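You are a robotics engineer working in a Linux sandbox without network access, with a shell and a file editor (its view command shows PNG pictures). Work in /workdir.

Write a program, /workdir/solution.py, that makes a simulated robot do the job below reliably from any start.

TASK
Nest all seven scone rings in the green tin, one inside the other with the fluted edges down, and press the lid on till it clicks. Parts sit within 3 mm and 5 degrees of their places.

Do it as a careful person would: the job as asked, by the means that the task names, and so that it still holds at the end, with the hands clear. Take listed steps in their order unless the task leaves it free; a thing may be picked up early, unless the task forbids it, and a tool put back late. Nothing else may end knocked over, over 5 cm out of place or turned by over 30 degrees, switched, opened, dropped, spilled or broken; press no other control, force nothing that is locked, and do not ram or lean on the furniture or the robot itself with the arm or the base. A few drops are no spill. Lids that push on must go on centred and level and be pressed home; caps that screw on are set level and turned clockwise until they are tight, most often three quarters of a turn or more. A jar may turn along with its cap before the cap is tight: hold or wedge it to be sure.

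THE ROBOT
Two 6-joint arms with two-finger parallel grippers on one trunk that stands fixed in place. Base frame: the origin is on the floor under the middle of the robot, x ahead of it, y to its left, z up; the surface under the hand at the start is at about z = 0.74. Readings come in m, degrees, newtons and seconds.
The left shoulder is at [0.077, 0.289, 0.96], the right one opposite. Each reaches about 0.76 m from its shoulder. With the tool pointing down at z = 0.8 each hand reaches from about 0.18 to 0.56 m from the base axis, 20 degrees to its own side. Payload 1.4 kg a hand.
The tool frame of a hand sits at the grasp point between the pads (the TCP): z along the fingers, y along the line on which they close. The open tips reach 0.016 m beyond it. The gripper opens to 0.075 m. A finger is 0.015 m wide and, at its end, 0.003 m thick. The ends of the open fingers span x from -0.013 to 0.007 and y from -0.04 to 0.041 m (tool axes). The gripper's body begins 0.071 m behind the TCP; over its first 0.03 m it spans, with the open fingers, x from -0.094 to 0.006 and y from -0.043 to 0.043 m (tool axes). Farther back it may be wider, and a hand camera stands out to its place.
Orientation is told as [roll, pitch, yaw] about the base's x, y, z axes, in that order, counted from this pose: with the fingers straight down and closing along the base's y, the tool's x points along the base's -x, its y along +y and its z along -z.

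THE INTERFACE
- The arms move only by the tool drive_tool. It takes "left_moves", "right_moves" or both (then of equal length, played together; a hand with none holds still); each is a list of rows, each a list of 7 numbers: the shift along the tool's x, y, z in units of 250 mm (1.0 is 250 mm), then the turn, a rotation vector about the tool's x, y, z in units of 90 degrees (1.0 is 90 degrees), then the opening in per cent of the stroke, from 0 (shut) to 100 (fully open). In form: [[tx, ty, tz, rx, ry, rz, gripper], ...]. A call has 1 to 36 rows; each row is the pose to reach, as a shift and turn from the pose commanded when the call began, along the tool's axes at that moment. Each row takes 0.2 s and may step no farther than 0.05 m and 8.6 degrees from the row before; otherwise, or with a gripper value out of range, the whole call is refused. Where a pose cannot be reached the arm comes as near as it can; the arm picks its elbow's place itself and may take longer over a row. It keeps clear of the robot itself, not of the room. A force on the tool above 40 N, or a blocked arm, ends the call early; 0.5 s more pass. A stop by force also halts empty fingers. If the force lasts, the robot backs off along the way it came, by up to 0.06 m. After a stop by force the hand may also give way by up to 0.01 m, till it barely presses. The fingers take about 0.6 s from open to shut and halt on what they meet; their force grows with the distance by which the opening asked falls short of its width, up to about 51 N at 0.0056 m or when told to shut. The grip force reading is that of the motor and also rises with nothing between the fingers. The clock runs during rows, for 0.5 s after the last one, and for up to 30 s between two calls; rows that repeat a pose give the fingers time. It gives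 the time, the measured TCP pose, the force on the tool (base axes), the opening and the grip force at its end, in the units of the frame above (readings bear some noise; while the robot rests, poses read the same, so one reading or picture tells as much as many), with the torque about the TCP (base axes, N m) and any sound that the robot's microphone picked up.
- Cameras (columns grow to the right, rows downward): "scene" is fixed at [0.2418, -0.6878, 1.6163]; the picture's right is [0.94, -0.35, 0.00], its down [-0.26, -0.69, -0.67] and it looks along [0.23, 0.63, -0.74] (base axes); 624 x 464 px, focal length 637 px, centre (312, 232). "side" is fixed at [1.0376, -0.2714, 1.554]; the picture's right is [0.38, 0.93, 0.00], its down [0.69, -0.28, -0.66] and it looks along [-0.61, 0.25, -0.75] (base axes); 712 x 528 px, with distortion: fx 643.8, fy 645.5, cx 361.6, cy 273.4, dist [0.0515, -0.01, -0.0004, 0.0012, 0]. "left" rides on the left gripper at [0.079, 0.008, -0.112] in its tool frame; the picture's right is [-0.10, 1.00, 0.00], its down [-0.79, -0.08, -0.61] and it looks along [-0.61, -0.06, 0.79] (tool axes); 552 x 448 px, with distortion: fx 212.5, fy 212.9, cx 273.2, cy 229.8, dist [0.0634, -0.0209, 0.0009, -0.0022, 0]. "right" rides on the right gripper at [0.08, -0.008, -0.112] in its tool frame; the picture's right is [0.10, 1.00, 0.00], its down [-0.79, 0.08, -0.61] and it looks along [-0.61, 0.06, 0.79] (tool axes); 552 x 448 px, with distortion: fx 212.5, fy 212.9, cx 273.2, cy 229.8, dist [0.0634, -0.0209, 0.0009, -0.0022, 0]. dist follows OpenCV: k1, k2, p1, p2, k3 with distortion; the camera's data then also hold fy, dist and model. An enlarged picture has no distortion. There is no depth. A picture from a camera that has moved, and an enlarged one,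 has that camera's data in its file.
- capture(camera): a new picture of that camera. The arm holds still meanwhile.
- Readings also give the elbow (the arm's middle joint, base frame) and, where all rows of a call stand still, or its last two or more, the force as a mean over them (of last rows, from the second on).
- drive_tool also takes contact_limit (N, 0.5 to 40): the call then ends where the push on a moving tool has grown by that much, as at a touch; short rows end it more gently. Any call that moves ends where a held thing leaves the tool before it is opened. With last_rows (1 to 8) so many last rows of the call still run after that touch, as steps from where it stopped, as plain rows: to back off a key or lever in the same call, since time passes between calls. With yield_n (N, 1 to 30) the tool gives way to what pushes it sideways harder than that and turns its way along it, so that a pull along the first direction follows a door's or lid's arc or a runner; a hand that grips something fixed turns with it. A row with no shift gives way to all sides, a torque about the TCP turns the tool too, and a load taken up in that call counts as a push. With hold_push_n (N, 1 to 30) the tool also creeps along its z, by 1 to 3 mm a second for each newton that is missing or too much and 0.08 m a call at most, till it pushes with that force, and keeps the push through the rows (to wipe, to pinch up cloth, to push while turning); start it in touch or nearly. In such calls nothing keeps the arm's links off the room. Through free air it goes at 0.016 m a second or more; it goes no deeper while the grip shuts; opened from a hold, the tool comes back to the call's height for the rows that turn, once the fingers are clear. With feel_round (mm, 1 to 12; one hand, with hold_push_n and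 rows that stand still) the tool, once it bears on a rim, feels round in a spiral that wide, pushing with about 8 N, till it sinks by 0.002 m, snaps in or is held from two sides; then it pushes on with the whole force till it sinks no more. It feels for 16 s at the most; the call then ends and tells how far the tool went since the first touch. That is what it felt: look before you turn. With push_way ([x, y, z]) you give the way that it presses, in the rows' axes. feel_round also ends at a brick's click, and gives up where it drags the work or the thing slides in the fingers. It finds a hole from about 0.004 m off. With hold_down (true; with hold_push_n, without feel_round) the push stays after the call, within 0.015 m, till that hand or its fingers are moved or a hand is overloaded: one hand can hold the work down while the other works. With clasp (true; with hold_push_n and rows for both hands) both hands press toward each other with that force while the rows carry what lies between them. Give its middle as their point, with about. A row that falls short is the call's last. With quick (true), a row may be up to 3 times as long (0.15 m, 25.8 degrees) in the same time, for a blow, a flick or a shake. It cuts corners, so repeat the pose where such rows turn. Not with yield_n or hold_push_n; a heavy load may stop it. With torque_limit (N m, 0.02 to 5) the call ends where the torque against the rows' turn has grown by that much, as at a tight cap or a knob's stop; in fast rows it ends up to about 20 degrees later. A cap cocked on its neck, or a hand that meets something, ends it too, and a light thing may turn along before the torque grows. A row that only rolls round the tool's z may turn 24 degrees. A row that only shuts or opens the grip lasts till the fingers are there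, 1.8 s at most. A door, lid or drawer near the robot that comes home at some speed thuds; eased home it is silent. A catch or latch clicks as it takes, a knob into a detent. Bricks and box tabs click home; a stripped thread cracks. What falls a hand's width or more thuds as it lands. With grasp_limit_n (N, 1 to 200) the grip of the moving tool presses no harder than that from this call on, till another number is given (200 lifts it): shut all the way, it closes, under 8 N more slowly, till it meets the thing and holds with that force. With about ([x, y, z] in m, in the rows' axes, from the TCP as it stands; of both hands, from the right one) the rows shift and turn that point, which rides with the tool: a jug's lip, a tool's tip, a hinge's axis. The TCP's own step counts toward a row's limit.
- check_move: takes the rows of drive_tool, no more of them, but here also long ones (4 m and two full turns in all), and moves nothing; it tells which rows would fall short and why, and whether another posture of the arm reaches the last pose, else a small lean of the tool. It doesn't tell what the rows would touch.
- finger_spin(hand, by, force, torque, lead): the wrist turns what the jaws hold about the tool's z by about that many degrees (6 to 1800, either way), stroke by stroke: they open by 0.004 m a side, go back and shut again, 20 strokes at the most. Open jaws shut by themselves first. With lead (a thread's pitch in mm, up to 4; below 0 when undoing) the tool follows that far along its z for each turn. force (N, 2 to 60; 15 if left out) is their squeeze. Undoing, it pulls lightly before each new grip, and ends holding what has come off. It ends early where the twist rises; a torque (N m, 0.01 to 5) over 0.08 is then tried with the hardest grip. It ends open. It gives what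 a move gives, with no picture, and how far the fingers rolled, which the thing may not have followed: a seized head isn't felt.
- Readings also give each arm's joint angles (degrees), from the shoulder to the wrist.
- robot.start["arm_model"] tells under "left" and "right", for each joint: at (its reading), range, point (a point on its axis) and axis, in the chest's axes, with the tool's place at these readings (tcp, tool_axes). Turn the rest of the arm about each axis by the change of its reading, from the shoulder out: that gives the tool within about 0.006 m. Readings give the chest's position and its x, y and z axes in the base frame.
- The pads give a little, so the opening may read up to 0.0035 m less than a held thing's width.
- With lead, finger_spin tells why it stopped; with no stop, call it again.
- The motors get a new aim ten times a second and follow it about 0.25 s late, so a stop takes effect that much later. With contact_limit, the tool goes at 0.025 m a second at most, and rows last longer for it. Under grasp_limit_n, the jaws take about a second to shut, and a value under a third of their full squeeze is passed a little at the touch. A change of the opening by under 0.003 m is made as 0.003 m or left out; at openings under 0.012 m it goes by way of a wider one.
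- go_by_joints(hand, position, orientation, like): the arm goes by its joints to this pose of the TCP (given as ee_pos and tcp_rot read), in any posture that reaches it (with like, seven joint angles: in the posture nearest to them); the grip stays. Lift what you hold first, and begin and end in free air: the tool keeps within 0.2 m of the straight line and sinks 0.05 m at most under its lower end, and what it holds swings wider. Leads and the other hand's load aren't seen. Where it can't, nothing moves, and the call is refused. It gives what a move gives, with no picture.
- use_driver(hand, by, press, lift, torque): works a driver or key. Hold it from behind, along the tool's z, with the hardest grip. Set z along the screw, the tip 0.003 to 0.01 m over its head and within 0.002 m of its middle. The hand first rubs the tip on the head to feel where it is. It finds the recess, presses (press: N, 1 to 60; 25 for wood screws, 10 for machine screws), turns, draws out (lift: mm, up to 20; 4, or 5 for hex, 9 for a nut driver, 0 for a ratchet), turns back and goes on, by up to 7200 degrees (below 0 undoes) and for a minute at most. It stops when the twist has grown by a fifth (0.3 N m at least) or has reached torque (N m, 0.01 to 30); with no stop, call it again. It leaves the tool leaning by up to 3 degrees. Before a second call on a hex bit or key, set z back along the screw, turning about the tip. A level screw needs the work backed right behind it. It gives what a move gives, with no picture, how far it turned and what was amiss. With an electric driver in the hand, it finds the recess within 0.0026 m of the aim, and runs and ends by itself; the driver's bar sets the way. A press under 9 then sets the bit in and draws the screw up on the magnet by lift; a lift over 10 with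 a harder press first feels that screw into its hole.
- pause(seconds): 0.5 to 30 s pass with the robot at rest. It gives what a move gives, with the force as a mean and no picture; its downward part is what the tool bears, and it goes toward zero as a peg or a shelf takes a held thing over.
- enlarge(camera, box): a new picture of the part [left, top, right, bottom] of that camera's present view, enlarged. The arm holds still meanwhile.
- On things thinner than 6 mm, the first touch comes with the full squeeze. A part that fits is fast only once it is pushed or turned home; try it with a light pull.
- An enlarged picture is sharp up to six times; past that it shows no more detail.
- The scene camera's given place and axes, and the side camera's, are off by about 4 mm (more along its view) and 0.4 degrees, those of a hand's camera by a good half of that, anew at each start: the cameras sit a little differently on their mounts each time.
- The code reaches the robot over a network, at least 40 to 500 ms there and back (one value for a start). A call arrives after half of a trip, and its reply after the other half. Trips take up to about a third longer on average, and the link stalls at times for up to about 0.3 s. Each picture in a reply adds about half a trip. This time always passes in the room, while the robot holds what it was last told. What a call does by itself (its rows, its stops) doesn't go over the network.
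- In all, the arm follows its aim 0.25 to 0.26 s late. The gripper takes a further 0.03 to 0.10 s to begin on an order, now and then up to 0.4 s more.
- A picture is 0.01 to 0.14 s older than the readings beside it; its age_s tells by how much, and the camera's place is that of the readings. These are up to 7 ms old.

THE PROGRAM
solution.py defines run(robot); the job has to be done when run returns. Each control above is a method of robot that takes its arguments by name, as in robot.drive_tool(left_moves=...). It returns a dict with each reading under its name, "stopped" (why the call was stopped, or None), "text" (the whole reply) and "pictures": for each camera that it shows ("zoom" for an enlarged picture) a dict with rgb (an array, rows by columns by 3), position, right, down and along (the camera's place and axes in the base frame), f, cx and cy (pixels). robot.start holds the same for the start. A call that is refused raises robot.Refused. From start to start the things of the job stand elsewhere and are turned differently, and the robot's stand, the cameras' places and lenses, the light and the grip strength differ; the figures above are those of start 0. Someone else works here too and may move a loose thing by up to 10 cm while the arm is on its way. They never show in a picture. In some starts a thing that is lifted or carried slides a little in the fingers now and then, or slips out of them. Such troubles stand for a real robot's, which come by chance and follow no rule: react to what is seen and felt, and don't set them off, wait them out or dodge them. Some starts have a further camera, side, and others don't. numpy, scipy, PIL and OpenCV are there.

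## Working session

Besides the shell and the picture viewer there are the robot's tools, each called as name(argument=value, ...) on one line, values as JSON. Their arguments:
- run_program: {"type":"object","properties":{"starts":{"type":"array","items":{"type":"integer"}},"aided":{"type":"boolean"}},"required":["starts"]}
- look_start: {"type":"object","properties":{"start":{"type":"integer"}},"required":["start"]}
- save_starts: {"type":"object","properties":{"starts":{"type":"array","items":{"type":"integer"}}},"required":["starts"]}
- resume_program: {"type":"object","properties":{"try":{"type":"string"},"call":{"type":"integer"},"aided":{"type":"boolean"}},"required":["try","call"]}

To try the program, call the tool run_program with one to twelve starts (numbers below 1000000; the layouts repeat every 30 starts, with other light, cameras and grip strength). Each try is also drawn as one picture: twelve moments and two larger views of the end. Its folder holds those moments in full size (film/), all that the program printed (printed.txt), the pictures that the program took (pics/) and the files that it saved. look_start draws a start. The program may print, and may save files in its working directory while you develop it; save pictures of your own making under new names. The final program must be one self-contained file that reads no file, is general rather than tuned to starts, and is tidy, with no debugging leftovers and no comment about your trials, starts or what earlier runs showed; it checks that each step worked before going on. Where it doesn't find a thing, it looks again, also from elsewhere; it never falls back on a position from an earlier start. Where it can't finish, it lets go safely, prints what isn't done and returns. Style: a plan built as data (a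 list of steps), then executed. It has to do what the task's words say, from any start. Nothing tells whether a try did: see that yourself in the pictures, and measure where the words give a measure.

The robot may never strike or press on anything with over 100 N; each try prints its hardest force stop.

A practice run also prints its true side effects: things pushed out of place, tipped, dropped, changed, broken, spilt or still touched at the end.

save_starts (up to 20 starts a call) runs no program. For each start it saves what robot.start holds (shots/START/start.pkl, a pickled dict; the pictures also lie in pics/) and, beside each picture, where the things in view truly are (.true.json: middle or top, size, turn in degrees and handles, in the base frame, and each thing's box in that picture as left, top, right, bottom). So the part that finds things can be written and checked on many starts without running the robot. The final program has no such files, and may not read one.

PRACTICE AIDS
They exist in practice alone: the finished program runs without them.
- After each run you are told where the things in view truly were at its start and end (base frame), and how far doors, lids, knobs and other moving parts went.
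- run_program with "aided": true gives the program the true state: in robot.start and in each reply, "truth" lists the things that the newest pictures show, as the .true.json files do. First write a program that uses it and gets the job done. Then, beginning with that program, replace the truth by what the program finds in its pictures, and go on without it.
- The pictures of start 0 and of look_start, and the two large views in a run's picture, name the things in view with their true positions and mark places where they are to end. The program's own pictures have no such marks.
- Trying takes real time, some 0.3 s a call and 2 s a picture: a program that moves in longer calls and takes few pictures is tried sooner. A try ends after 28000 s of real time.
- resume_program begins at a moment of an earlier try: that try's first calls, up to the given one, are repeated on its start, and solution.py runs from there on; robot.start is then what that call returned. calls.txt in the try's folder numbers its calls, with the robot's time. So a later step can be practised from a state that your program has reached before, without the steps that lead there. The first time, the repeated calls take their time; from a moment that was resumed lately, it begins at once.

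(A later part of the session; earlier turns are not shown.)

```bash
cd /workdir && cat src/25_parts.py src/30_arm.py
```

```text
# ---------------------------------------------------------------------------------------------------------- parts

TIN_FLOOR = 4 * MM
LABEL_TOP, LABEL_BOTTOM = 27.3 * MM, 3 * MM
KNOB_WIDTH = 23 * MM
LID_SHUT = 31.5 * MM


@dataclass(eq=False)
class Part:
    """A round thing. Its frame sits in the middle of its foot; rim is the radius and the height of its top edge.

    A sighting of it counts if it has enough_support.
    """
    name: str
    kind: str
    radius: float
    height: float
    rim: tuple
    enough_support: float
    place: np.ndarray = None

    @property
    def hub(self):
        """The middle of the rim."""
        return UP * self.rim[1]

    def bounds(self, pose, margin=12 * MM):
        return apply(pose, np.vstack([circle(self.radius + margin, z, 12) for z in (0, self.height)]))

    def displaced(self, pose, x):
        """The pose shifted by x[:3] and tilted by x[3:5] about the middle of the rim."""
        pivot = frame(self.hub)
        return moved(pose @ pivot, x[:3], [x[3], x[4], 0]) @ inverse(pivot)

    def edges(self, eye):
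        """The kinds and the points of the outlines that an eye sees, all in the part's frame."""
        near = bearing(eye)
        if self.kind == "ring":
            return [("ring", circle(*self.rim))]
        side = np.arccos(min(self.radius / length(eye[:2]), 0.9))
        if self.kind == "lid":
            return [("lid", arc(*self.rim, near + side, near - side + 2 * np.pi)),
                    ("lid", arc(self.rim[0], 0, near - side, near + side))]
        return [("tin", circle(*self.rim))] + [(kind, arc(self.radius, z, near - 0.85 * side, near + 0.85 * side))
                                               for kind, z in (("lid", LABEL_TOP), ("tin", LABEL_BOTTOM))]

    def hide(self, view, pose):
        """Marks what the part hides in a view."""
        top, bottom = (apply(pose, circle(self.radius, z, 24)) for z in (self.rim[1], 0))
        if self.kind == "lid":
            view.cover(np.vstack([top, bottom]), 2 * MM)
        else:
            for index in range(24):
                view.cover(np.vstack([top[[index - 1, index]], bottom[[index - 1, index]]]), 2 * MM)


def scone_ring(diameter):
    radius, height = diameter * MM / 2, 32 * MM
    return Part(f"the {diameter} mm ring", "ring", radius, height, (radius - RIM, height - RIM), 0.48 - radius / 0.3)


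@dataclass
class Sighting:
    """Where a part's foot is, how well the picture bears that out, and where the rings inside it stand."""
    pose: np.ndarray
    support: float
    inside: dict

    @property
    def point(self):
        return self.pose[:3, 3]


def refine(view, part, guess, spread=4 * MM, tilt=0.8 * DEG, inside=None, windows=(2.5, 1.5, 1, 0.7)):
    """Fits a part's outlines to a view. `inside` gives rings in it with their offsets and how sure those are."""
    inside = inside or {}
    eye = apply(inverse(guess), view.pose[:3, 3])
    edges = part.edges(eye)
    own = len(edges)
    for ring, (offset, _) in inside.items():
        rim = arc(*ring.rim, bearing(eye), bearing(eye) + 2 * np.pi) + apply(inverse(guess), guess[:3, 3] + np.r_[offset, TIN_FLOOR])
        crossing = rim + (eye - rim) * (part.height - rim[0, 2]) / (eye[2] - rim[0, 2])
        edges.append(("ring", rim[length(crossing[:, :2]) < part.rim[0] - RIM]))

    def outlines(x):
        body = part.displaced(guess, x)
        shifts = np.vstack([np.zeros((own, 2)), x[5:].reshape(-1, 2)])
        return [apply(body, points) + np.r_[shift, 0] for (_, points), shift in zip(edges, shifts)]

    kinds = [kind for kind, _ in edges]
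    spreads = np.r_[np.broadcast_to(spread, 3), tilt, tilt, np.repeat([doubt for _, doubt in inside.values()], 2)]
    x = view.fit(kinds, outlines, spreads, windows)
    responses = [view.responses(kind, points) for kind, points in zip(kinds, outlines(x))]
    return Sighting(part.displaced(guess, x), mean_support(np.concatenate(responses[:own]), 30),
                    {ring: (offset + shift, mean_support(seen, 12)) for (ring, (offset, _)), shift, seen
                     in zip(inside.items(), x[5:].reshape(-1, 2), responses[own:])})


def sharpen(view, part, pose, tilt):
    """A part's pose with its distance from the camera measured as well as can be."""
    if part.kind != "ring":
        return pose
    rim = circle(part.rim[0] + 0.1 * MM, part.rim[1], 160)
    return part.displaced(pose, view.fit_bead(lambda x: apply(part.displaced(pose, x), rim), [4 * MM] * 3 + [tilt] * 2))


def mean_support(responses, least):
    return float(responses.sum() / max(len(responses), least))


def sight(view, part, guess, reach, rise=8 * MM, tilt=0.8 * DEG):
    """The best fit of a part within `reach` sideways and `rise` up or down from a guess."""
    eye = view.pose[:3, 3]
    plane = guess @ frame(part.hub)
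    share = rise / abs((eye - plane[:3, 3]) @ plane[:3, 2])
    scales = 1 + np.linspace(-share, share, 1 + 2 * round(share * part.rim[0] / (0.8 * MM))) * (share * part.rim[0] > 0.4 * MM)
    found = view.circles(part.kind, part.rim[0] * scales, plane, reach, 0.5 * MM if reach < 0.04 else MM, 2)
    likeliest = sorted([(score, eye + (centre - eye) / scale) for scale, circles in zip(scales, found) for score, centre in circles],
                       key=lambda candidate: -candidate[0])[:3]
    guesses = [guess] + [moved(guess, centre - plane[:3, 3]) for _, centre in likeliest]
    return max((refine(view, part, start, [4 * MM, 4 * MM, rise / 2], tilt) for start in guesses), key=lambda fit: fit.support)


# ----------------------------------------------------------------------------------------------------------- arms

JOINT_MARGINS = np.array([[5, 5, 28, 6, 5, 5], [5, 5, 12, 6, 5, 5]]).T * DEG
STRAIGHT_ELBOW = 14 * DEG
NEAREST = 0.23
JOINT_DOUBT = 2.5 * DEG
MOST_ROWS = 36
ELBOW_PACE = 4.5 * DEG

# For each joint: how far friction leaves it behind its aim, the least step that it follows, and its stiffness in N m.
SLACK = np.array([0.16, 0.36, 0.17, 0.22, 0.22, 0.16]) * DEG
LEAST_STEP = np.array([0.1, 0.6, 0, 0, 0, 0.5]) * DEG
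STIFFNESS = np.array([80, 80, 80, 10, 10, 10])
MISS_WEIGHTS = np.array([1, 1, 0.5, 0.04, 0.04, 0.02])
MOST_LEAD = 2 * MM


class Trouble(Exception):
    """A step did not go as planned."""


class Arm:
    """One arm. Its poses are true ones: the readings corrected by the joints' offsets, as far as they are known."""

    def __init__(self, robot, name):
        self.robot, self.name = robot, name
        start = robot.start
        model = {key: np.array(value) for key, value in start["arm_model"][name].items()}
        chest = frame(start["chest position"], np.array(start["chest axes"]).T)
        self.real = length(model["axis"]) > 0.5
        self.points = apply(chest, model["point"][self.real])
        self.axes = model["axis"][self.real] @ chest[:3, :3].T
        self.limits = model["range"][self.real] * DEG
        self.model_joints = model["at"][self.real] * DEG
        self.model_pose = chest @ frame(model["tcp"], model["tool_axes"].T)
        self.base = self.points[0, :2]
        self.side = np.sign(self.base[1])
        self.offsets, self.doubt = np.zeros(6), np.eye(6) * JOINT_DOUBT ** 2
        self.take(start)
        self.aim, self.opening, self.push, self.lead = self.reading, STROKE, 0.0, np.zeros(3)
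        self.given_mount = inverse(self.reading) @ camera_pose(start["pictures"][name])
        self.mount = self.given_mount

    def chain(self, joints, spot=np.zeros(3)):
        """The tool's pose at these joint angles, and its Jacobian; both for a spot given in the tool's axes."""
        motion, axes, points = np.eye(4), [], []
        for axis, point, angle in zip(self.axes, self.points, joints - self.model_joints):
            axes.append(motion[:3, :3] @ axis)
            points.append(apply(motion, point))
            rotation = turn(axis * angle)
            motion = motion @ frame(point - rotation @ point, rotation)
        pose = motion @ self.model_pose @ frame(spot)
        return pose, np.c_[np.cross(axes, pose[:3, 3] - np.array(points)), axes].T

    def solve(self, pose):
        """The joint angles with the elbow up that give this true pose, or None."""
        joints = np.array([0, 40, 80, 55, 90, 0]) * DEG
        joints[0] = bearing(pose[:2, 3] - self.base) * np.sign(self.axes[0, 2])
        for _ in range(20):
            reached, jacobian = self.chain(joints + self.offsets)
            miss = difference(pose, reached)
            if length(miss) < 0.5 * MM:
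                return joints
            step = np.linalg.solve(jacobian.T @ jacobian + 1e-5 * np.eye(6), jacobian.T @ miss)
            joints = np.clip(joints + step / max(1, 2 * np.abs(step).max()), *self.limits.T)
            joints[2] = max(joints[2], STRAIGHT_ELBOW + 4 * DEG)
        return None

    def reaches(self, pose):
        joints = self.solve(pose)
        return joints is not None and np.all(np.abs(joints[:, None] - self.limits) > JOINT_MARGINS)

    def stance(self, point, lean=0.0, twist=0.0):
        """The pose at this point with the fingers leaning away from the arm's base."""
        return frame(point, tool_axes(bearing(point[:2] - self.base) + twist, -lean))

    def polar(self, distance, angle, z, lean=0.0, twist=0.0):
        return self.stance(np.r_[self.base + distance * toward(angle), z], lean, twist)

    def error(self, joints, offsets=None):
        """The motion that takes a read pose to the true one."""
        return self.chain(joints + (self.offsets if offsets is None else offsets))[0] @ inverse(self.chain(joints)[0])

    @property
    def pose(self):
        return self.error(self.joints) @ self.reading

    @property
    def tip_height(self):
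        return apply(self.pose, FINGERTIP)[2]

    def upright(self, foot, twist=0.0):
        """The pose of a part that stands at this point, with its x away from the arm's base but for the twist."""
        return frame(foot, turn(UP * (bearing(foot[:2] - self.base) + twist)))

    def sensitivity(self, point):
        """How a point that the hand's camera sees, and the level there, move with the joints' offsets."""
        pose, jacobian = self.chain(self.joints + self.offsets)
        return np.vstack([jacobian[:3] + np.cross(jacobian[3:].T, point - pose[:3, 3]).T, jacobian[3:5]])

    def learn(self, seen, foot, errors):
        """Corrects the offsets by a part that was seen in one pose and truly stands upright at `foot`."""
        rows = self.sensitivity(seen[:3, 3])
        gain = self.doubt @ rows.T @ np.linalg.inv(rows @ self.doubt @ rows.T + np.diag(np.square(errors)))
        step = gain @ np.r_[foot - seen[:3, 3], np.cross(seen[:3, 2], UP)[:2]]
        self.offsets, self.doubt = self.offsets + step, self.doubt - gain @ rows @ self.doubt
        return seen[:3, 3] + rows[:3] @ step

    def take(self, reply):
        roll, pitch, yaw = np.array(reply[self.name + "_tcp_rot"]) * DEG
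        self.reading = frame(reply[self.name + "_ee_pos"], tool_axes(yaw, pitch, roll))
        self.joints = np.array(reply[self.name + "_joint angles"])[self.real] * DEG
        self.gap = reply[self.name + "_finger_gap"]
        self.force = np.array(reply[self.name + "_ft_force"])
        self.reply = reply

    def moves(self, aims, opening):
        steps = [inverse(self.aim) @ aim for aim in aims]
        rows = [[*step[:3, 3] / 0.25, *turn_vector(step[:3, :3]) / (90 * DEG), 100 * opening / STROKE] for step in steps]
        return {self.name + "_moves": np.array(rows).tolist()}

    def can_go(self, *poses, opening):
        """Whether the robot itself finds the way through these poses free."""
        aims = self.route(poses, 0.04)
        aims = aims[::-1 - len(aims) // MOST_ROWS][::-1]
        return "fall short" not in self.robot.check_move(**self.moves(aims, opening))["text"]

    def drive(self, aims, opening=None):
        """Plays aims for the readings, one a row."""
        self.opening = self.opening if opening is None else float(np.clip(opening, 0, STROKE))
        for first in range(0, len(aims), MOST_ROWS):
            batch = aims[first:first + MOST_ROWS]
            self.take(self.robot.drive_tool(**self.moves(batch, self.opening)))
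            self.aim = batch[-1]
            ended = self.reply["stopped"] or ("out of reach" if "out of reach" in self.reply["text"] else None)
            if ended:
                self.aim, self.push = self.reading, 0.0
                raise Trouble(f"the {self.name} arm stopped short ({ended})")

    def route(self, poses, pace):
        """Aims along straight lines through these true poses; the tool turns with its bearing from the base.

        The elbow is kept slow, or else the forearm would swing.
        """
        def radial(point):
            return turn(UP * bearing(point[:2] - self.base))

        aims, joints, sag = [self.aim], self.joints, np.clip(self.aim[2, 3] - self.reading[2, 3], 0, 12 * MM)
        for pose in poses:
            before, solution = joints, self.solve(pose)
            joints = before if solution is None else solution
            start, end = aims[-1], moved(inverse(self.error(joints)) @ pose, UP * sag)
            first, last = (radial(aim[:3, 3]).T @ aim[:3, :3] for aim in (start, end))
            points = np.linspace(start[:3, 3], end[:3, 3], 200)
            distances = length(points[:, :2] - self.base)
            widening = np.maximum(min(NEAREST, distances[0], distances[-1]) / distances, 1)
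            points[:, :2] = self.base + (points[:, :2] - self.base) * widening[:, None]
            path = [frame(point, radial(point) @ turn(turn_vector(last @ first.T) * share) @ first)
                    for point, share in zip(points, np.linspace(0, 1, len(points)))]
            steps = np.array([difference(*pair) for pair in zip(path[1:], path)])
            effort = np.r_[0, np.cumsum(np.maximum(length(steps[:, :3]) / pace, length(steps[:, 3:]) / (7 * DEG)))]
            marks = np.linspace(0, effort[-1], int(max(effort[-1], abs(joints - before)[2] / ELBOW_PACE)) + 2)[1:-1]
            aims += [path[index] for index in np.searchsorted(effort, marks)] + [end]
        return aims[1:]

    def go(self, *poses, opening=None, pace=0.04):
        aims, self.lead = self.route(poses, pace), np.zeros(3)
        self.drive(aims + aims[-1:], opening)

    def steer(self, goal, point=FINGERTIP, push=0.0):
        """Goes to a pose close by, placing a point of the tool best, and bears down there with `push` newtons.

        It aims beyond the goal by a lead that it learns from how far it falls short.
        """
        joints = self.joints + self.offsets
        target = moved(goal, self.lead) @ inverse(self.pose) @ self.chain(joints)[0] @ frame(point)
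        free = np.ones(6, bool)
        for _ in range(2):
            step = np.zeros(6)
            for _ in range(4):
                reached, jacobian = self.chain(joints + step, point)
                miss = difference(target, reached)
                step[free] += np.linalg.lstsq(jacobian[:, free] * MISS_WEIGHTS[:, None], miss * MISS_WEIGHTS, rcond=None)[0]
            free &= np.abs(step) >= LEAST_STEP
        count = 2 + int(max(length(goal[:3, 3] - self.pose[:3, 3]) / (8 * MM), np.abs(step).max() / (2 * DEG), abs(push - self.push) / 5))
        start = self.joints + SLACK * np.tanh(step / (0.1 * DEG))
        pushes, self.push = np.linspace(self.push, push, count + 1)[1:], push
        rows = start + np.outer(np.arange(1, count + 1) / count, step) - np.outer(pushes, jacobian[2] / STIFFNESS)
        aims = [self.chain(row)[0] @ inverse(self.chain(self.joints)[0]) @ self.reading for row in rows]
        self.drive(aims + aims[-1:])
        if not push:
            self.lead = np.clip(self.lead + (apply(goal, point) - apply(self.pose, point)) / 3, -MOST_LEAD, MOST_LEAD)

    def lift(self, height):
        self.steer(moved(self.pose, UP * height))

    def grip(self, opening):
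        self.drive([self.aim] * 2, opening)

    def look(self, points=None):
        """A view from the hand: enlarged around the given points, or else of everything."""
        if points is None:
            picture = mosaic(self.robot, self.name, 2)
        else:
            picture = enlarged(self.robot, self.name, View(self.robot.start["pictures"][self.name], self.pose @ self.mount), points)
        tool = self.error(self.joints) @ camera_pose(picture) @ inverse(self.given_mount)
        return View(picture, tool @ self.mount, tool)

    def mount_error(self):
        """How far the hand's camera sits from where it is thought to, by the open fingers in its picture."""
        edges = finger_outlines(self.gap)
        view = self.look(apply(self.pose, np.vstack(edges)))
        return view.fit(["finger"] * len(edges), lambda x: [apply(view.tool, edge - x) for edge in edges],
                        [4 * MM] * 3, (8, 5, 3, 2, 1, 0.7, 0.7))

    def inspect(self, points=None):
        """A view in which the gripper itself is masked."""
        view = self.look(points)
        view.cover_gripper(view.tool, self.gap)
        return view
```

```bash
cd /workdir && cat src/40_bench.py
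```

```text
# ------------------------------------------------------------------------------------------------ finding the parts

FARTHEST = 0.8
TRAVEL_TIPS = TABLE + 0.09
LOOKOUT_Z = 0.93
HANDS_APART = 0.19
SURE_HINT, FAINT_HINT = 0.38, 0.15

# Places for a hand that has no work: distance from its base, bearing toward the robot's middle, and height.
OUT_OF_THE_PICTURE = {"left": (0.22, 35 * DEG, 0.96), "right": (0.22, 35 * DEG, 0.96)}
OUT_OF_THE_WAY = {"left": (0.2, 0, 0.96), "right": (0.2, -30 * DEG, 0.96)}


def facing(arm, distance, heading, place):
    """The high pose, so far from the arm's base on this heading, in which the hand's camera faces a place."""
    way = place - arm.base - (distance - 0.1) * toward(heading)
    lean = np.clip(np.arctan2(length(way), 0.27) - 20 * DEG, 0, 35 * DEG)
    return frame(np.r_[arm.base + distance * toward(heading), LOOKOUT_Z], tool_axes(bearing(way), -lean))


class Bench:
    """The arms, and what is known of the parts' places."""

    def __init__(self, robot):
        self.robot = robot
        self.arms = [Arm(robot, name) for name in ("left", "right")]
        self.tin = Part("the tin", "tin", 51 * MM, 40 * MM, (49.8 * MM, 39.8 * MM), 0.25)
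        self.lid = Part("the lid", "lid", 55 * MM, 33 * MM, (54.5 * MM, 10.5 * MM), 0.22)
        self.rings = [scone_ring(diameter) for diameter in range(90, 20, -10)]
        self.standing = [self.tin, *self.rings, self.lid]
        self.hints = {part: [] for part in self.standing}
        self.bare = []
        self.calibrated, self.parked, self.lost, self.faint = set(), set(), set(), set()

    def known(self, besides=None):
        return [part for part in self.standing if part.place is not None and part is not besides]

    def room(self, part, places):
        """The gap between the part, were it at these places, and its nearest neighbour."""
        gaps = [length(places - other.place) - other.radius - part.radius for other in self.known(part)]
        return np.min(gaps + [np.ones(places.shape[:-1])], axis=0)

    def free_spots(self, part):
        """Places with room for the part, where other parts have shown that there is bare table."""
        hull = cv2.convexHull(np.float32(self.bare))
        spots = np.array([spot for spot in itertools.product(np.arange(0.27, 0.75, 0.01), np.arange(-0.7, 0.7, 0.01))
                          if cv2.pointPolygonTest(hull, spot, True) > -0.02])
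        return spots[self.room(part, spots) > 15 * MM]

    def nearest_arm(self, place):
        return min(self.arms, key=lambda arm: length(place - arm.base))

    def other(self, arm):
        return self.arms[arm is self.arms[0]]

    def travel(self, arm, pose, opening=None):
        """Takes an empty hand to a pose, high over the parts."""
        def raised(low):
            rise, inward = UP * max(TRAVEL_TIPS - apply(low, FINGERTIP)[2], 0), np.r_[unit(arm.base - low[:2, 3]), 0]
            poses = [moved(low, rise + inward * nearer) for nearer in np.arange(0, 0.05, 0.01)]
            return next((high for high in poses if arm.reaches(high)), poses[0])

        self.parked.discard(arm)
        if arm.tip_height < TRAVEL_TIPS - 0.02:
            arm.go(raised(arm.pose), pace=0.02)
        arm.go(raised(pose), pose, opening=opening)

    def parking(self, arm, parks=OUT_OF_THE_WAY):
        distance, inward, z = parks[arm.name]
        return arm.polar(distance, -arm.side * inward, z)

    def park(self, arm, parks=OUT_OF_THE_WAY):
        self.travel(arm, self.parking(arm, parks))
        if parks is OUT_OF_THE_WAY:
            self.parked.add(arm)

    def park_both(self, parks=OUT_OF_THE_WAY):
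        for arm in sorted(self.arms, key=lambda arm: arm.side * arm.pose[1, 3]):
            if not (arm in self.parked and parks is OUT_OF_THE_WAY):
                self.park(arm, parks)

    def use(self, arm):
        """Clears the way for this arm, and calibrates it before its first work."""
        if self.other(arm) not in self.parked:
            self.park(self.other(arm))
        if arm not in self.calibrated:
            self.calibrate(arm)

    def note_hints(self, view, parts, middle, half):
        """Adds the places where a view suggests these parts; a place that two views suggest gains."""
        for kind in ("ring", "tin", "lid"):
            group = [part for part in parts if part.kind == kind]
            if not group:
                continue
            plane = frame(np.r_[middle, TABLE + group[0].rim[1]])
            for part, circles in zip(group, view.circles(kind, [part.rim[0] for part in group], plane, half, MM, 4)):
                old = self.hints[part]
                new = [(score, centre[:2]) for score, centre in circles
                       if score > FAINT_HINT and length(centre[:2] - self.nearest_arm(centre[:2]).base) < FARTHEST]
                both = [(max(a, b) + min(a, b) / 3, (p + q) / 2) for a, p in old for b, q in new if length(p - q) < 0.025]
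                self.hints[part] = distinct(old + new + both, 0.025)

    def survey(self, parts, parks):
        """Looks for these parts with the fixed cameras."""
        self.park_both(parks)
        self.hints.update({part: [] for part in parts})
        for camera in sorted(set(self.robot.start["pictures"]) - {arm.name for arm in self.arms}):
            self.note_hints(View(mosaic(self.robot, camera, 3)), parts, [0.5, 0.1], 0.6)

    def look_over(self):
        for parks in (OUT_OF_THE_PICTURE, OUT_OF_THE_WAY):
            missing = [part for part in self.standing if part.place is None]
            self.survey(missing, parks)
            for part in missing:
                if part is not self.lid and self.hints[part] and self.hints[part][0][0] > SURE_HINT:
                    part.place = self.hints[part].pop(0)[1]
            if len(self.known()) >= 4:
                return
        raise Trouble("the fixed cameras show too few of the parts")

    def lookout(self, arm, place, twist=0.0):
        """A high pose with a clear view of a place. The arm swings out no farther than parts are known to lie."""
        bearings = [bearing(spot - arm.base) for spot in self.bare + [part.place for part in self.known()]] + [0]
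        heading = np.clip(bearing(place - arm.base), min(bearings), max(bearings))
        for distance in np.linspace(np.clip(length(place - arm.base) - 0.07, 0.24, 0.5), 0.24, 6):
            pose = facing(arm, distance, heading, place) @ frame([0, 0, 0], turn(UP * twist))
            if arm.reaches(pose):
                break
        return pose

    def post(self, arm, place):
        """Sets an idle hand to watch a place from aside, clear of a hand that works there. Tells whether it could."""
        distance = np.clip(length(place - arm.base) - HANDS_APART - 0.02, NEAREST, 0.45)
        for heading in np.linspace(bearing(place - arm.base), 0, 6):
            pose = facing(arm, distance, heading, place)
            if length(pose[:2, 3] - place) > HANDS_APART and arm.reaches(pose):
                self.travel(arm, pose, 0)
                return True
        return False

    def glance(self, arm, part, place, twist=0.0):
        """Looks at a place from above. Returns where the part stands there, or None; what is seen tunes the arm."""
        self.travel(arm, self.lookout(arm, place, twist), STROKE)
        foot = np.r_[place, TABLE]
        rows = arm.sensitivity(foot)
        doubts = np.sqrt(np.diag(rows @ arm.doubt @ rows.T))
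        reach = 25 * MM + 1.5 * doubts[:2].max()
        view = arm.inspect(part.bounds(frame(foot), reach))
        seen = sight(view, part, frame(foot), reach, min(8 * MM + 2 * doubts[2], 20 * MM), 3 * DEG)
        if seen.support < part.enough_support or abs(seen.point[2] - TABLE) > 10 * MM + 2 * doubts[2]:
            return None
        tilt = 0.4 * DEG + 0.02 * DEG / part.radius
        sideways = 5 * MM if length(seen.point[:2] - place) < 12 * MM + 3 * doubts[:2].max() else 1.0
        return arm.learn(sharpen(view, part, seen.pose, 3 * DEG), foot, [sideways, sideways, 3 * MM, tilt, tilt])[:2]

    def calibrate(self, arm):
        """Finds where the hand's camera sits, and the joints' offsets from how it sees the parts."""
        parts = sorted(self.known(self.lid), key=lambda part: length(part.place - arm.base))[:6]
        errors, twists = [], np.array([20, 0, -20]) * DEG
        for twist in twists:
            self.travel(arm, self.lookout(arm, parts[0].place, twist), STROKE)
            errors.append(arm.mount_error())
        arm.mount = frame(np.median(errors, axis=0)) @ arm.mount
        sightings = 0
        for _, part, twist in zip(range(9), itertools.cycle(parts), itertools.cycle(twists[::-1])):
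            sightings += self.glance(arm, part, part.place, twist) is not None
            if sightings == 4:
                return self.calibrated.add(arm)
        raise Trouble(f"the {arm.name} hand's camera does not show the parts where they should be")

    def scan(self, part, place):
        """Looks for a part all round a place with a hand's camera."""
        arm = self.nearest_arm(place)
        self.use(arm)
        self.travel(arm, self.lookout(arm, place), 0)
        self.hints[part] = []
        self.note_hints(arm.inspect(), [part], place, 0.3)

    def guesses(self, part):
        """Places where a part may be, from ever more thorough looks."""
        def hinted():
            hints, self.hints[part] = self.hints[part], []
            return [place for score, place in hints if score > SURE_HINT or self.room(part, place) > -5 * MM][:2]

        last = part.place
        if last is not None:
            yield last
            self.scan(part, last)
        yield from hinted()
        for parks in (OUT_OF_THE_WAY, OUT_OF_THE_PICTURE):
            self.survey([part], parks)
            yield from hinted()
        for _, place in distinct([(other.radius, other.place) for other in self.known(part)] + [(0, spot) for spot in self.bare], 0.12):
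            self.scan(part, place)
            yield from hinted()

    def find(self, part):
        """Makes sure of a part's place. What was thought to stand there counts as lost, unless it is a lookalike."""
        for guess in self.guesses(part):
            arm = self.nearest_arm(guess)
            self.use(arm)
            place = self.glance(arm, part, guess)
            if place is None:
                continue
            gaps = {other: length(place - other.place) for other in self.known(part)}
            if all(max(gap, abs(other.radius - part.radius)) > 12 * MM for other, gap in gaps.items()):
                part.place = place
                self.lost |= {other for other, gap in gaps.items() if gap < other.radius + part.radius - 5 * MM}
                self.lost.discard(part)
                return self.bare.append(place)
        if part not in self.faint:
            self.faint.add(part)
            part.enough_support *= 0.8
        raise Trouble(f"{part.name} is nowhere to be seen")

    def find_all(self):
        unknown = [part for part in self.standing if part.place is None]
        for part in sorted(self.known(), key=lambda part: part.place[1]) + unknown:
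            self.find(part)
        for arm in set(self.arms) - self.calibrated:
            self.use(arm)

    def find_lost(self):
        for part in self.standing:
            if part in self.lost:
                self.find(part)

    def follow(self, arm, part, twist=0.0):
        """Where a standing part's foot is, each time from a new picture."""
        foot, reach, rise = np.r_[part.place, TABLE], 22 * MM, 12 * MM
        while True:
            view = arm.inspect(part.bounds(frame(foot), reach))
            seen = sight(view, part, arm.upright(foot, twist), reach, rise)
            if seen.support < part.enough_support:
                raise Trouble(f"{part.name} is no longer where it was")
            foot, reach, rise = sharpen(view, part, seen.pose, 0.8 * DEG)[:3, 3], 10 * MM, 4 * MM
            part.place = foot[:2]
            yield foot
```

```bash
cd /workdir && cat src/50_hands.py
```

```text
# --------------------------------------------------------------------------------------------- handling the parts

CARRY = 64 * MM
WIDEST_ACROSS = 62 * MM
LEANS = np.arange(0, 52, 2) * DEG
LEAST_LEAN = {"ring": 12 * DEG, "tin": 12 * DEG, "lid": 20 * DEG}
TWISTS = np.arange(-80, 100, 20) * DEG
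PLINTH_FRONT, CRAMPED = 0.17, 0.225
HOOK_DEPTH, HOOK_RADIUS = 12 * MM, 24 * MM


class Grasp:
    """One way to take a part: a lid by its knob, a narrow ring across, anything wider by its wall on the given side.

    `hold` is the part's pose in the tool's frame.
    """

    def __init__(self, arm, part, lean, side, deep=False):
        self.arm, self.part, self.lean = arm, part, lean
        self.unseen, self.depth_doubt = 0, 2 * MM
        self.by_wall = by_wall = part.kind != "lid" and 2 * part.radius > WIDEST_ACROSS
        if part.kind == "lid":
            self.width, self.opening, waist, tips = KNOB_WIDTH, 45 * MM, 26 * MM, 16 * MM
        else:
            self.width = 2 * RIM if by_wall else 2 * part.radius
            self.opening = self.width + (14 if by_wall else 12) * MM
            waist, tips = part.rim[1], part.height - (12 if deep else 8 if by_wall else 7) * MM
        axes = tool_axes(0, -lean)
        front, back = (finger_corners(0, 1, FINGER_HEIGHTS[:2])[corners] @ axes.T for corners in ([0, 4], [0, 2, 6]))
        middle = np.mean([np.interp(front[0, 2] + waist - tips, edge[:, 2], edge[:, 0]) for edge in (front, back)])
        self.hold = self.meant = inverse(frame([-middle, side * part.rim[0] * by_wall, tips - front[0, 2]], axes))

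    @property
    def pose(self):
        return self.arm.pose @ self.hold

    @property
    def middle(self):
        """The part's middle in the tool's frame."""
        return apply(self.hold, UP * self.part.height / 2)

    @property
    def grip_height(self):
        """How far over the part's foot the lowest fingertip is."""
        return apply(inverse(self.hold), FINGERTIP)[2]

    def tool(self, foot, twist=0.0):
        """The tool's pose that has the part upright at this point."""
        return self.arm.upright(foot, twist) @ inverse(self.hold)

    def closed_on_it(self):
        """Whether the opening fits the part. A ring's wall is so thin that only a picture tells it from nothing."""
        return self.width - 4.5 * MM < self.arm.gap < self.width + 2 * MM and "held thing left" not in str(self.arm.reply["stopped"])

    def track(self, view):
        """Measures anew how the part hangs in the fingers, and masks it in the view.

        Its distance from the camera is hard to see, so that may soon change only along with a shift in the picture.
        """
        part, body, enough = self.part, view.tool @ self.hold, self.part.enough_support
        seen = refine(view, part, body, 2 * MM, 2 * DEG)
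        if seen.support < enough:
            seen = sight(view, part, body, 10 * MM, 6 * MM, 4 * DEG)
        self.unseen = self.unseen + 1 if seen.support < 0.8 * enough else 0
        if not self.unseen:
            change = difference(sharpen(view, part, seen.pose, 2 * DEG) @ frame(part.hub), body @ frame(part.hub))
            ray = unit(apply(body, part.hub) - view.pose[:3, 3])
            depth, shift = change[:3] @ ray, length(np.cross(change[:3], ray))
            allowed, self.depth_doubt = self.depth_doubt + 1.5 * shift, self.depth_doubt / 2
            change[:3] += ray * (np.clip(depth, -allowed, allowed) - depth)
            slid = shift > 1.5 * MM or length(change[3:]) > 4 * DEG
            self.hold = inverse(view.tool) @ part.displaced(body, change if slid else change / 2)
            if not self.by_wall:
                axis = self.hold[:3, 2]
                self.hold = moved(self.hold, [0, -self.hold[1, 3], 0], np.cross(axis, axis * [1, 0, 1]))
        drift = difference(self.hold @ frame(part.hub), self.meant @ frame(part.hub))
        if not self.closed_on_it() or self.unseen > 3 or length(drift[:3]) > 9 * MM or length(drift[3:]) > 12 * DEG:
            raise Trouble(f"{part.name} has slipped")
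        part.hide(view, view.tool @ self.hold)


def close_in(arm, goals, stages, point=FINGERTIP):
    """Steers down onto ever newly measured goals, through (height over it, sideways tolerance) stages in mm."""
    goal = next(goals)
    for height, tolerance in np.array(stages) * MM:
        held_up = 0.0
        for leniency in np.linspace(1, 2.2, 7):
            arm.steer(moved(arm.pose, -UP * held_up) if held_up else moved(goal, UP * height), point)
            goal = next(goals)
            miss = apply(arm.pose, point) - apply(goal, point) - UP * height
            if held_up and miss[2] > 3.5 * MM:
                raise Trouble(f"something is in the {arm.name} hand's way")
            held_up = miss[2] * (miss[2] > 3.5 * MM)
            if not held_up and length(miss[:2]) < tolerance * leniency and abs(miss[2]) < (tolerance + MM) * leniency:
                break
        else:
            raise Trouble(f"the {arm.name} hand does not settle where it should")
    return goal


class Hands(Bench):
    """Picks parts up, puts them down and draws them nearer."""

    def __init__(self, robot):
        super().__init__(robot)
        self.held, self.failed_twists = None, []
        self.ranges = np.array([self.range(lean) for lean in LEANS])

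    def range(self, lean):
        """How far from its base an arm can work with this lean."""
        arm, near, far = self.arms[0], 0.35, FARTHEST
        while far - near > 2 * MM:
            middle = (near + far) / 2
            fits = all(arm.reaches(arm.polar(middle, 0, TABLE + z, lean)) for z in (0.035, 0.11))
            near, far = (middle, far) if fits else (near, middle)
        return near - 3 * MM

    def least_lean(self, arm, *places):
        """The least lean with which the arm gets to all these places; a right angle if there is none."""
        idle = self.parking(self.other(arm))[:2, 3]
        distances = [np.where(length(place - idle) < HANDS_APART, np.inf, length(place - arm.base)) for place in places]
        return np.r_[LEANS, 90 * DEG][np.searchsorted(self.ranges, np.max(np.broadcast_arrays(*distances), axis=0))]

    def lean(self, arm, part, *places):
        return np.maximum(self.least_lean(arm, *places), LEAST_LEAN[part.kind])

    def approach(self, arm, part, lean, deep):
        """The grasp and the twist with the best view and the most room, of those that keep clear of the robot itself."""
        foot = np.r_[part.place, TABLE]

        def merit(choice):
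            tool = choice[0].tool(foot, choice[1])
            fingers = apply(tool, np.outer([-1, 1], [0, choice[0].opening / 2, 0]))[:, :2]
            camera = (tool @ arm.mount)[:3, 3]
            headroom = max(self.room(part, camera[:2]) + part.radius, 0) + camera[2] - TABLE - 80 * MM
            room = min(self.room(part, fingers).min() + part.radius, headroom)
            return (arm.reaches(tool) and arm.reaches(moved(tool, UP * 0.07)), camera[0] > PLINTH_FRONT,
                    min(room, 16 * MM) - (abs(choice[1]) / (20 * DEG) + 3 * self.failed_twists.count(choice[1])) * MM)

        grasps = [Grasp(arm, part, lean, side, deep) for side in (arm.side, -arm.side)]
        choices = sorted(itertools.product(grasps[:1 + grasps[0].by_wall], TWISTS), key=merit, reverse=True)
        for grasp, twist in choices:
            if arm.can_go(*(grasp.tool(foot + [-5 * MM, 0, z], twist) for z in (0.06, -5 * MM)), opening=grasp.opening):
                return grasp, twist
        return choices[0]

    def pick(self, arm, part, lean, deep=False):
        self.use(arm)
        grasp, twist = self.approach(arm, part, lean, deep)
        depth = (part.height - grasp.grip_height) / MM
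        self.lost.add(part)
        self.failed_twists.append(twist)
        goals = (grasp.tool(foot, twist) for foot in self.follow(arm, part, twist))
        goal = grasp.tool(np.r_[part.place, TABLE], twist)
        if (goal @ arm.mount)[0, 3] < PLINTH_FRONT:
            # The robot's plinth will hide the part from close by.
            self.travel(arm, self.lookout(arm, part.place), grasp.opening)
            goal = next(itertools.islice(goals, 1, None))
            goals = itertools.repeat(goal)
        self.travel(arm, moved(goal, UP * (depth + 40) * MM), grasp.opening)
        goal = close_in(arm, goals, [(depth + 22, 6), (depth + 6, 2), (3, 3), (0, 1.5)])
        hold = inverse(arm.pose) @ goal @ grasp.hold
        grasp.hold, self.held = moved(hold, [0, grasp.hold[1, 3] - hold[1, 3], 0]), grasp
        arm.grip(0)
        if not grasp.closed_on_it():
            raise Trouble(f"the fingers missed {part.name}")
        self.failed_twists.clear()
        arm.lift(CARRY)
        grasp.track(arm.inspect(part.bounds(grasp.pose)))
        return grasp

    def carry(self, grasp, place, height=CARRY):
        if grasp.pose[2, 3] < TABLE + CARRY - 8 * MM:
            grasp.arm.lift(TABLE + CARRY - grasp.pose[2, 3])
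        grasp.arm.go(grasp.tool(np.r_[place, TABLE + height]), pace=0.03)

    def let_go(self, grasp, wider):
        """Opens the fingers by so much and lifts them clear."""
        grasp.arm.grip(grasp.arm.gap + wider)
        self.held = None
        grasp.arm.lift(grasp.part.height - grasp.grip_height + 22 * MM)

    def put_down(self, grasp, place):
        self.carry(grasp, place)
        grasp.part.place = place
        for height in (20 * MM, 4 * MM, -6 * MM):
            grasp.arm.steer(grasp.tool(np.r_[place, TABLE + height]), grasp.middle)
            if grasp.pose[2, 3] > TABLE + max(height, 0) + 12 * MM:
                self.lost.update(self.standing)
                raise Trouble(f"something stands where {grasp.part.name} was to go")
        self.let_go(grasp, 10 * MM)
        self.lost.discard(grasp.part)

    def best_spot(self, arm, part, most_lean, cost):
        """Of the free spots that the arm reaches, the one with the least cost(spots); roomy and near ones go first."""
        spots = self.free_spots(part)
        spots = spots[(self.least_lean(arm, spots) <= most_lean) & (length(spots - arm.base) > 0.33)]
        if not len(spots):
            raise Trouble(f"there is no room to put {part.name} down")
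        bother = length(spots - part.place) / 0.2 - np.minimum(self.room(part, spots), 0.04) / (12 * MM)
        return spots[np.argmin(cost(spots) + bother)]

    def shift(self, part, cost):
        """Moves a part to the free spot with the least cost(spots)."""
        arm = self.nearest_arm(part.place)
        steady = part.kind != "lid" and part.radius > part.height
        if self.lean(arm, part, part.place) > (40 * DEG if steady else LEANS[-1]):
            self.pull(arm, part)
        cramped = part.place[0] < CRAMPED
        spot = self.best_spot(arm, part, 0 if cramped else max(self.lean(arm, part, part.place), 30 * DEG), cost)
        self.put_down(self.pick(arm, part, 0 if cramped else self.lean(arm, part, part.place, spot), deep=True), spot)

    def pull(self, arm, part):
        """Hooks the shut fingers into a part that is too far off to be picked up, and draws it nearer."""
        self.use(arm)
        ways = -toward(bearing(part.place - arm.base) + np.array([0, -12, 12, -24, 24, -36, 36]) * DEG).T
        pulls = ways * ((length(part.place - arm.base) - 0.6) / (ways @ ways[0]))[:, None]
        paths = part.place + np.linspace(0.2, 1, 9)[:, None, None] * pulls
        pull = pulls[np.minimum(self.room(part, paths).min(0), 12 * MM).argmax()]
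        inset = unit(pull) * max(part.radius - HOOK_RADIUS, 0)

        def hook(foot, lean):
            tip = arm.stance(foot + np.r_[inset, part.height - HOOK_DEPTH], lean)
            return tip @ frame(-UP * TIP_Z, turn(UP * arm.side * 90 * DEG))

        leans = [lean for margin in (25 * MM, 15 * MM, 5 * MM) for lean in np.arange(30, 56, 2) * DEG
                 if all(arm.reaches(hook(np.r_[part.place - margin * ways[0], TABLE + z], lean)) for z in (0, 0.07))]
        if not leans or part.kind == "lid":
            raise Trouble(f"{part.name} is out of reach")
        self.lost.add(part)
        self.travel(arm, hook(np.r_[part.place, TABLE + 50 * MM], leans[0]), 0)
        goal = close_in(arm, (hook(foot, leans[0]) for foot in self.follow(arm, part)), [(34, 6), (20, 3)])
        for share in np.linspace(0, 1, 2 + int(length(pull) / 0.025)):
            arm.steer(moved(goal, np.r_[share * pull, 0]))
        arm.lift(40 * MM)
        part.place = part.place + pull
        self.find(part)
```

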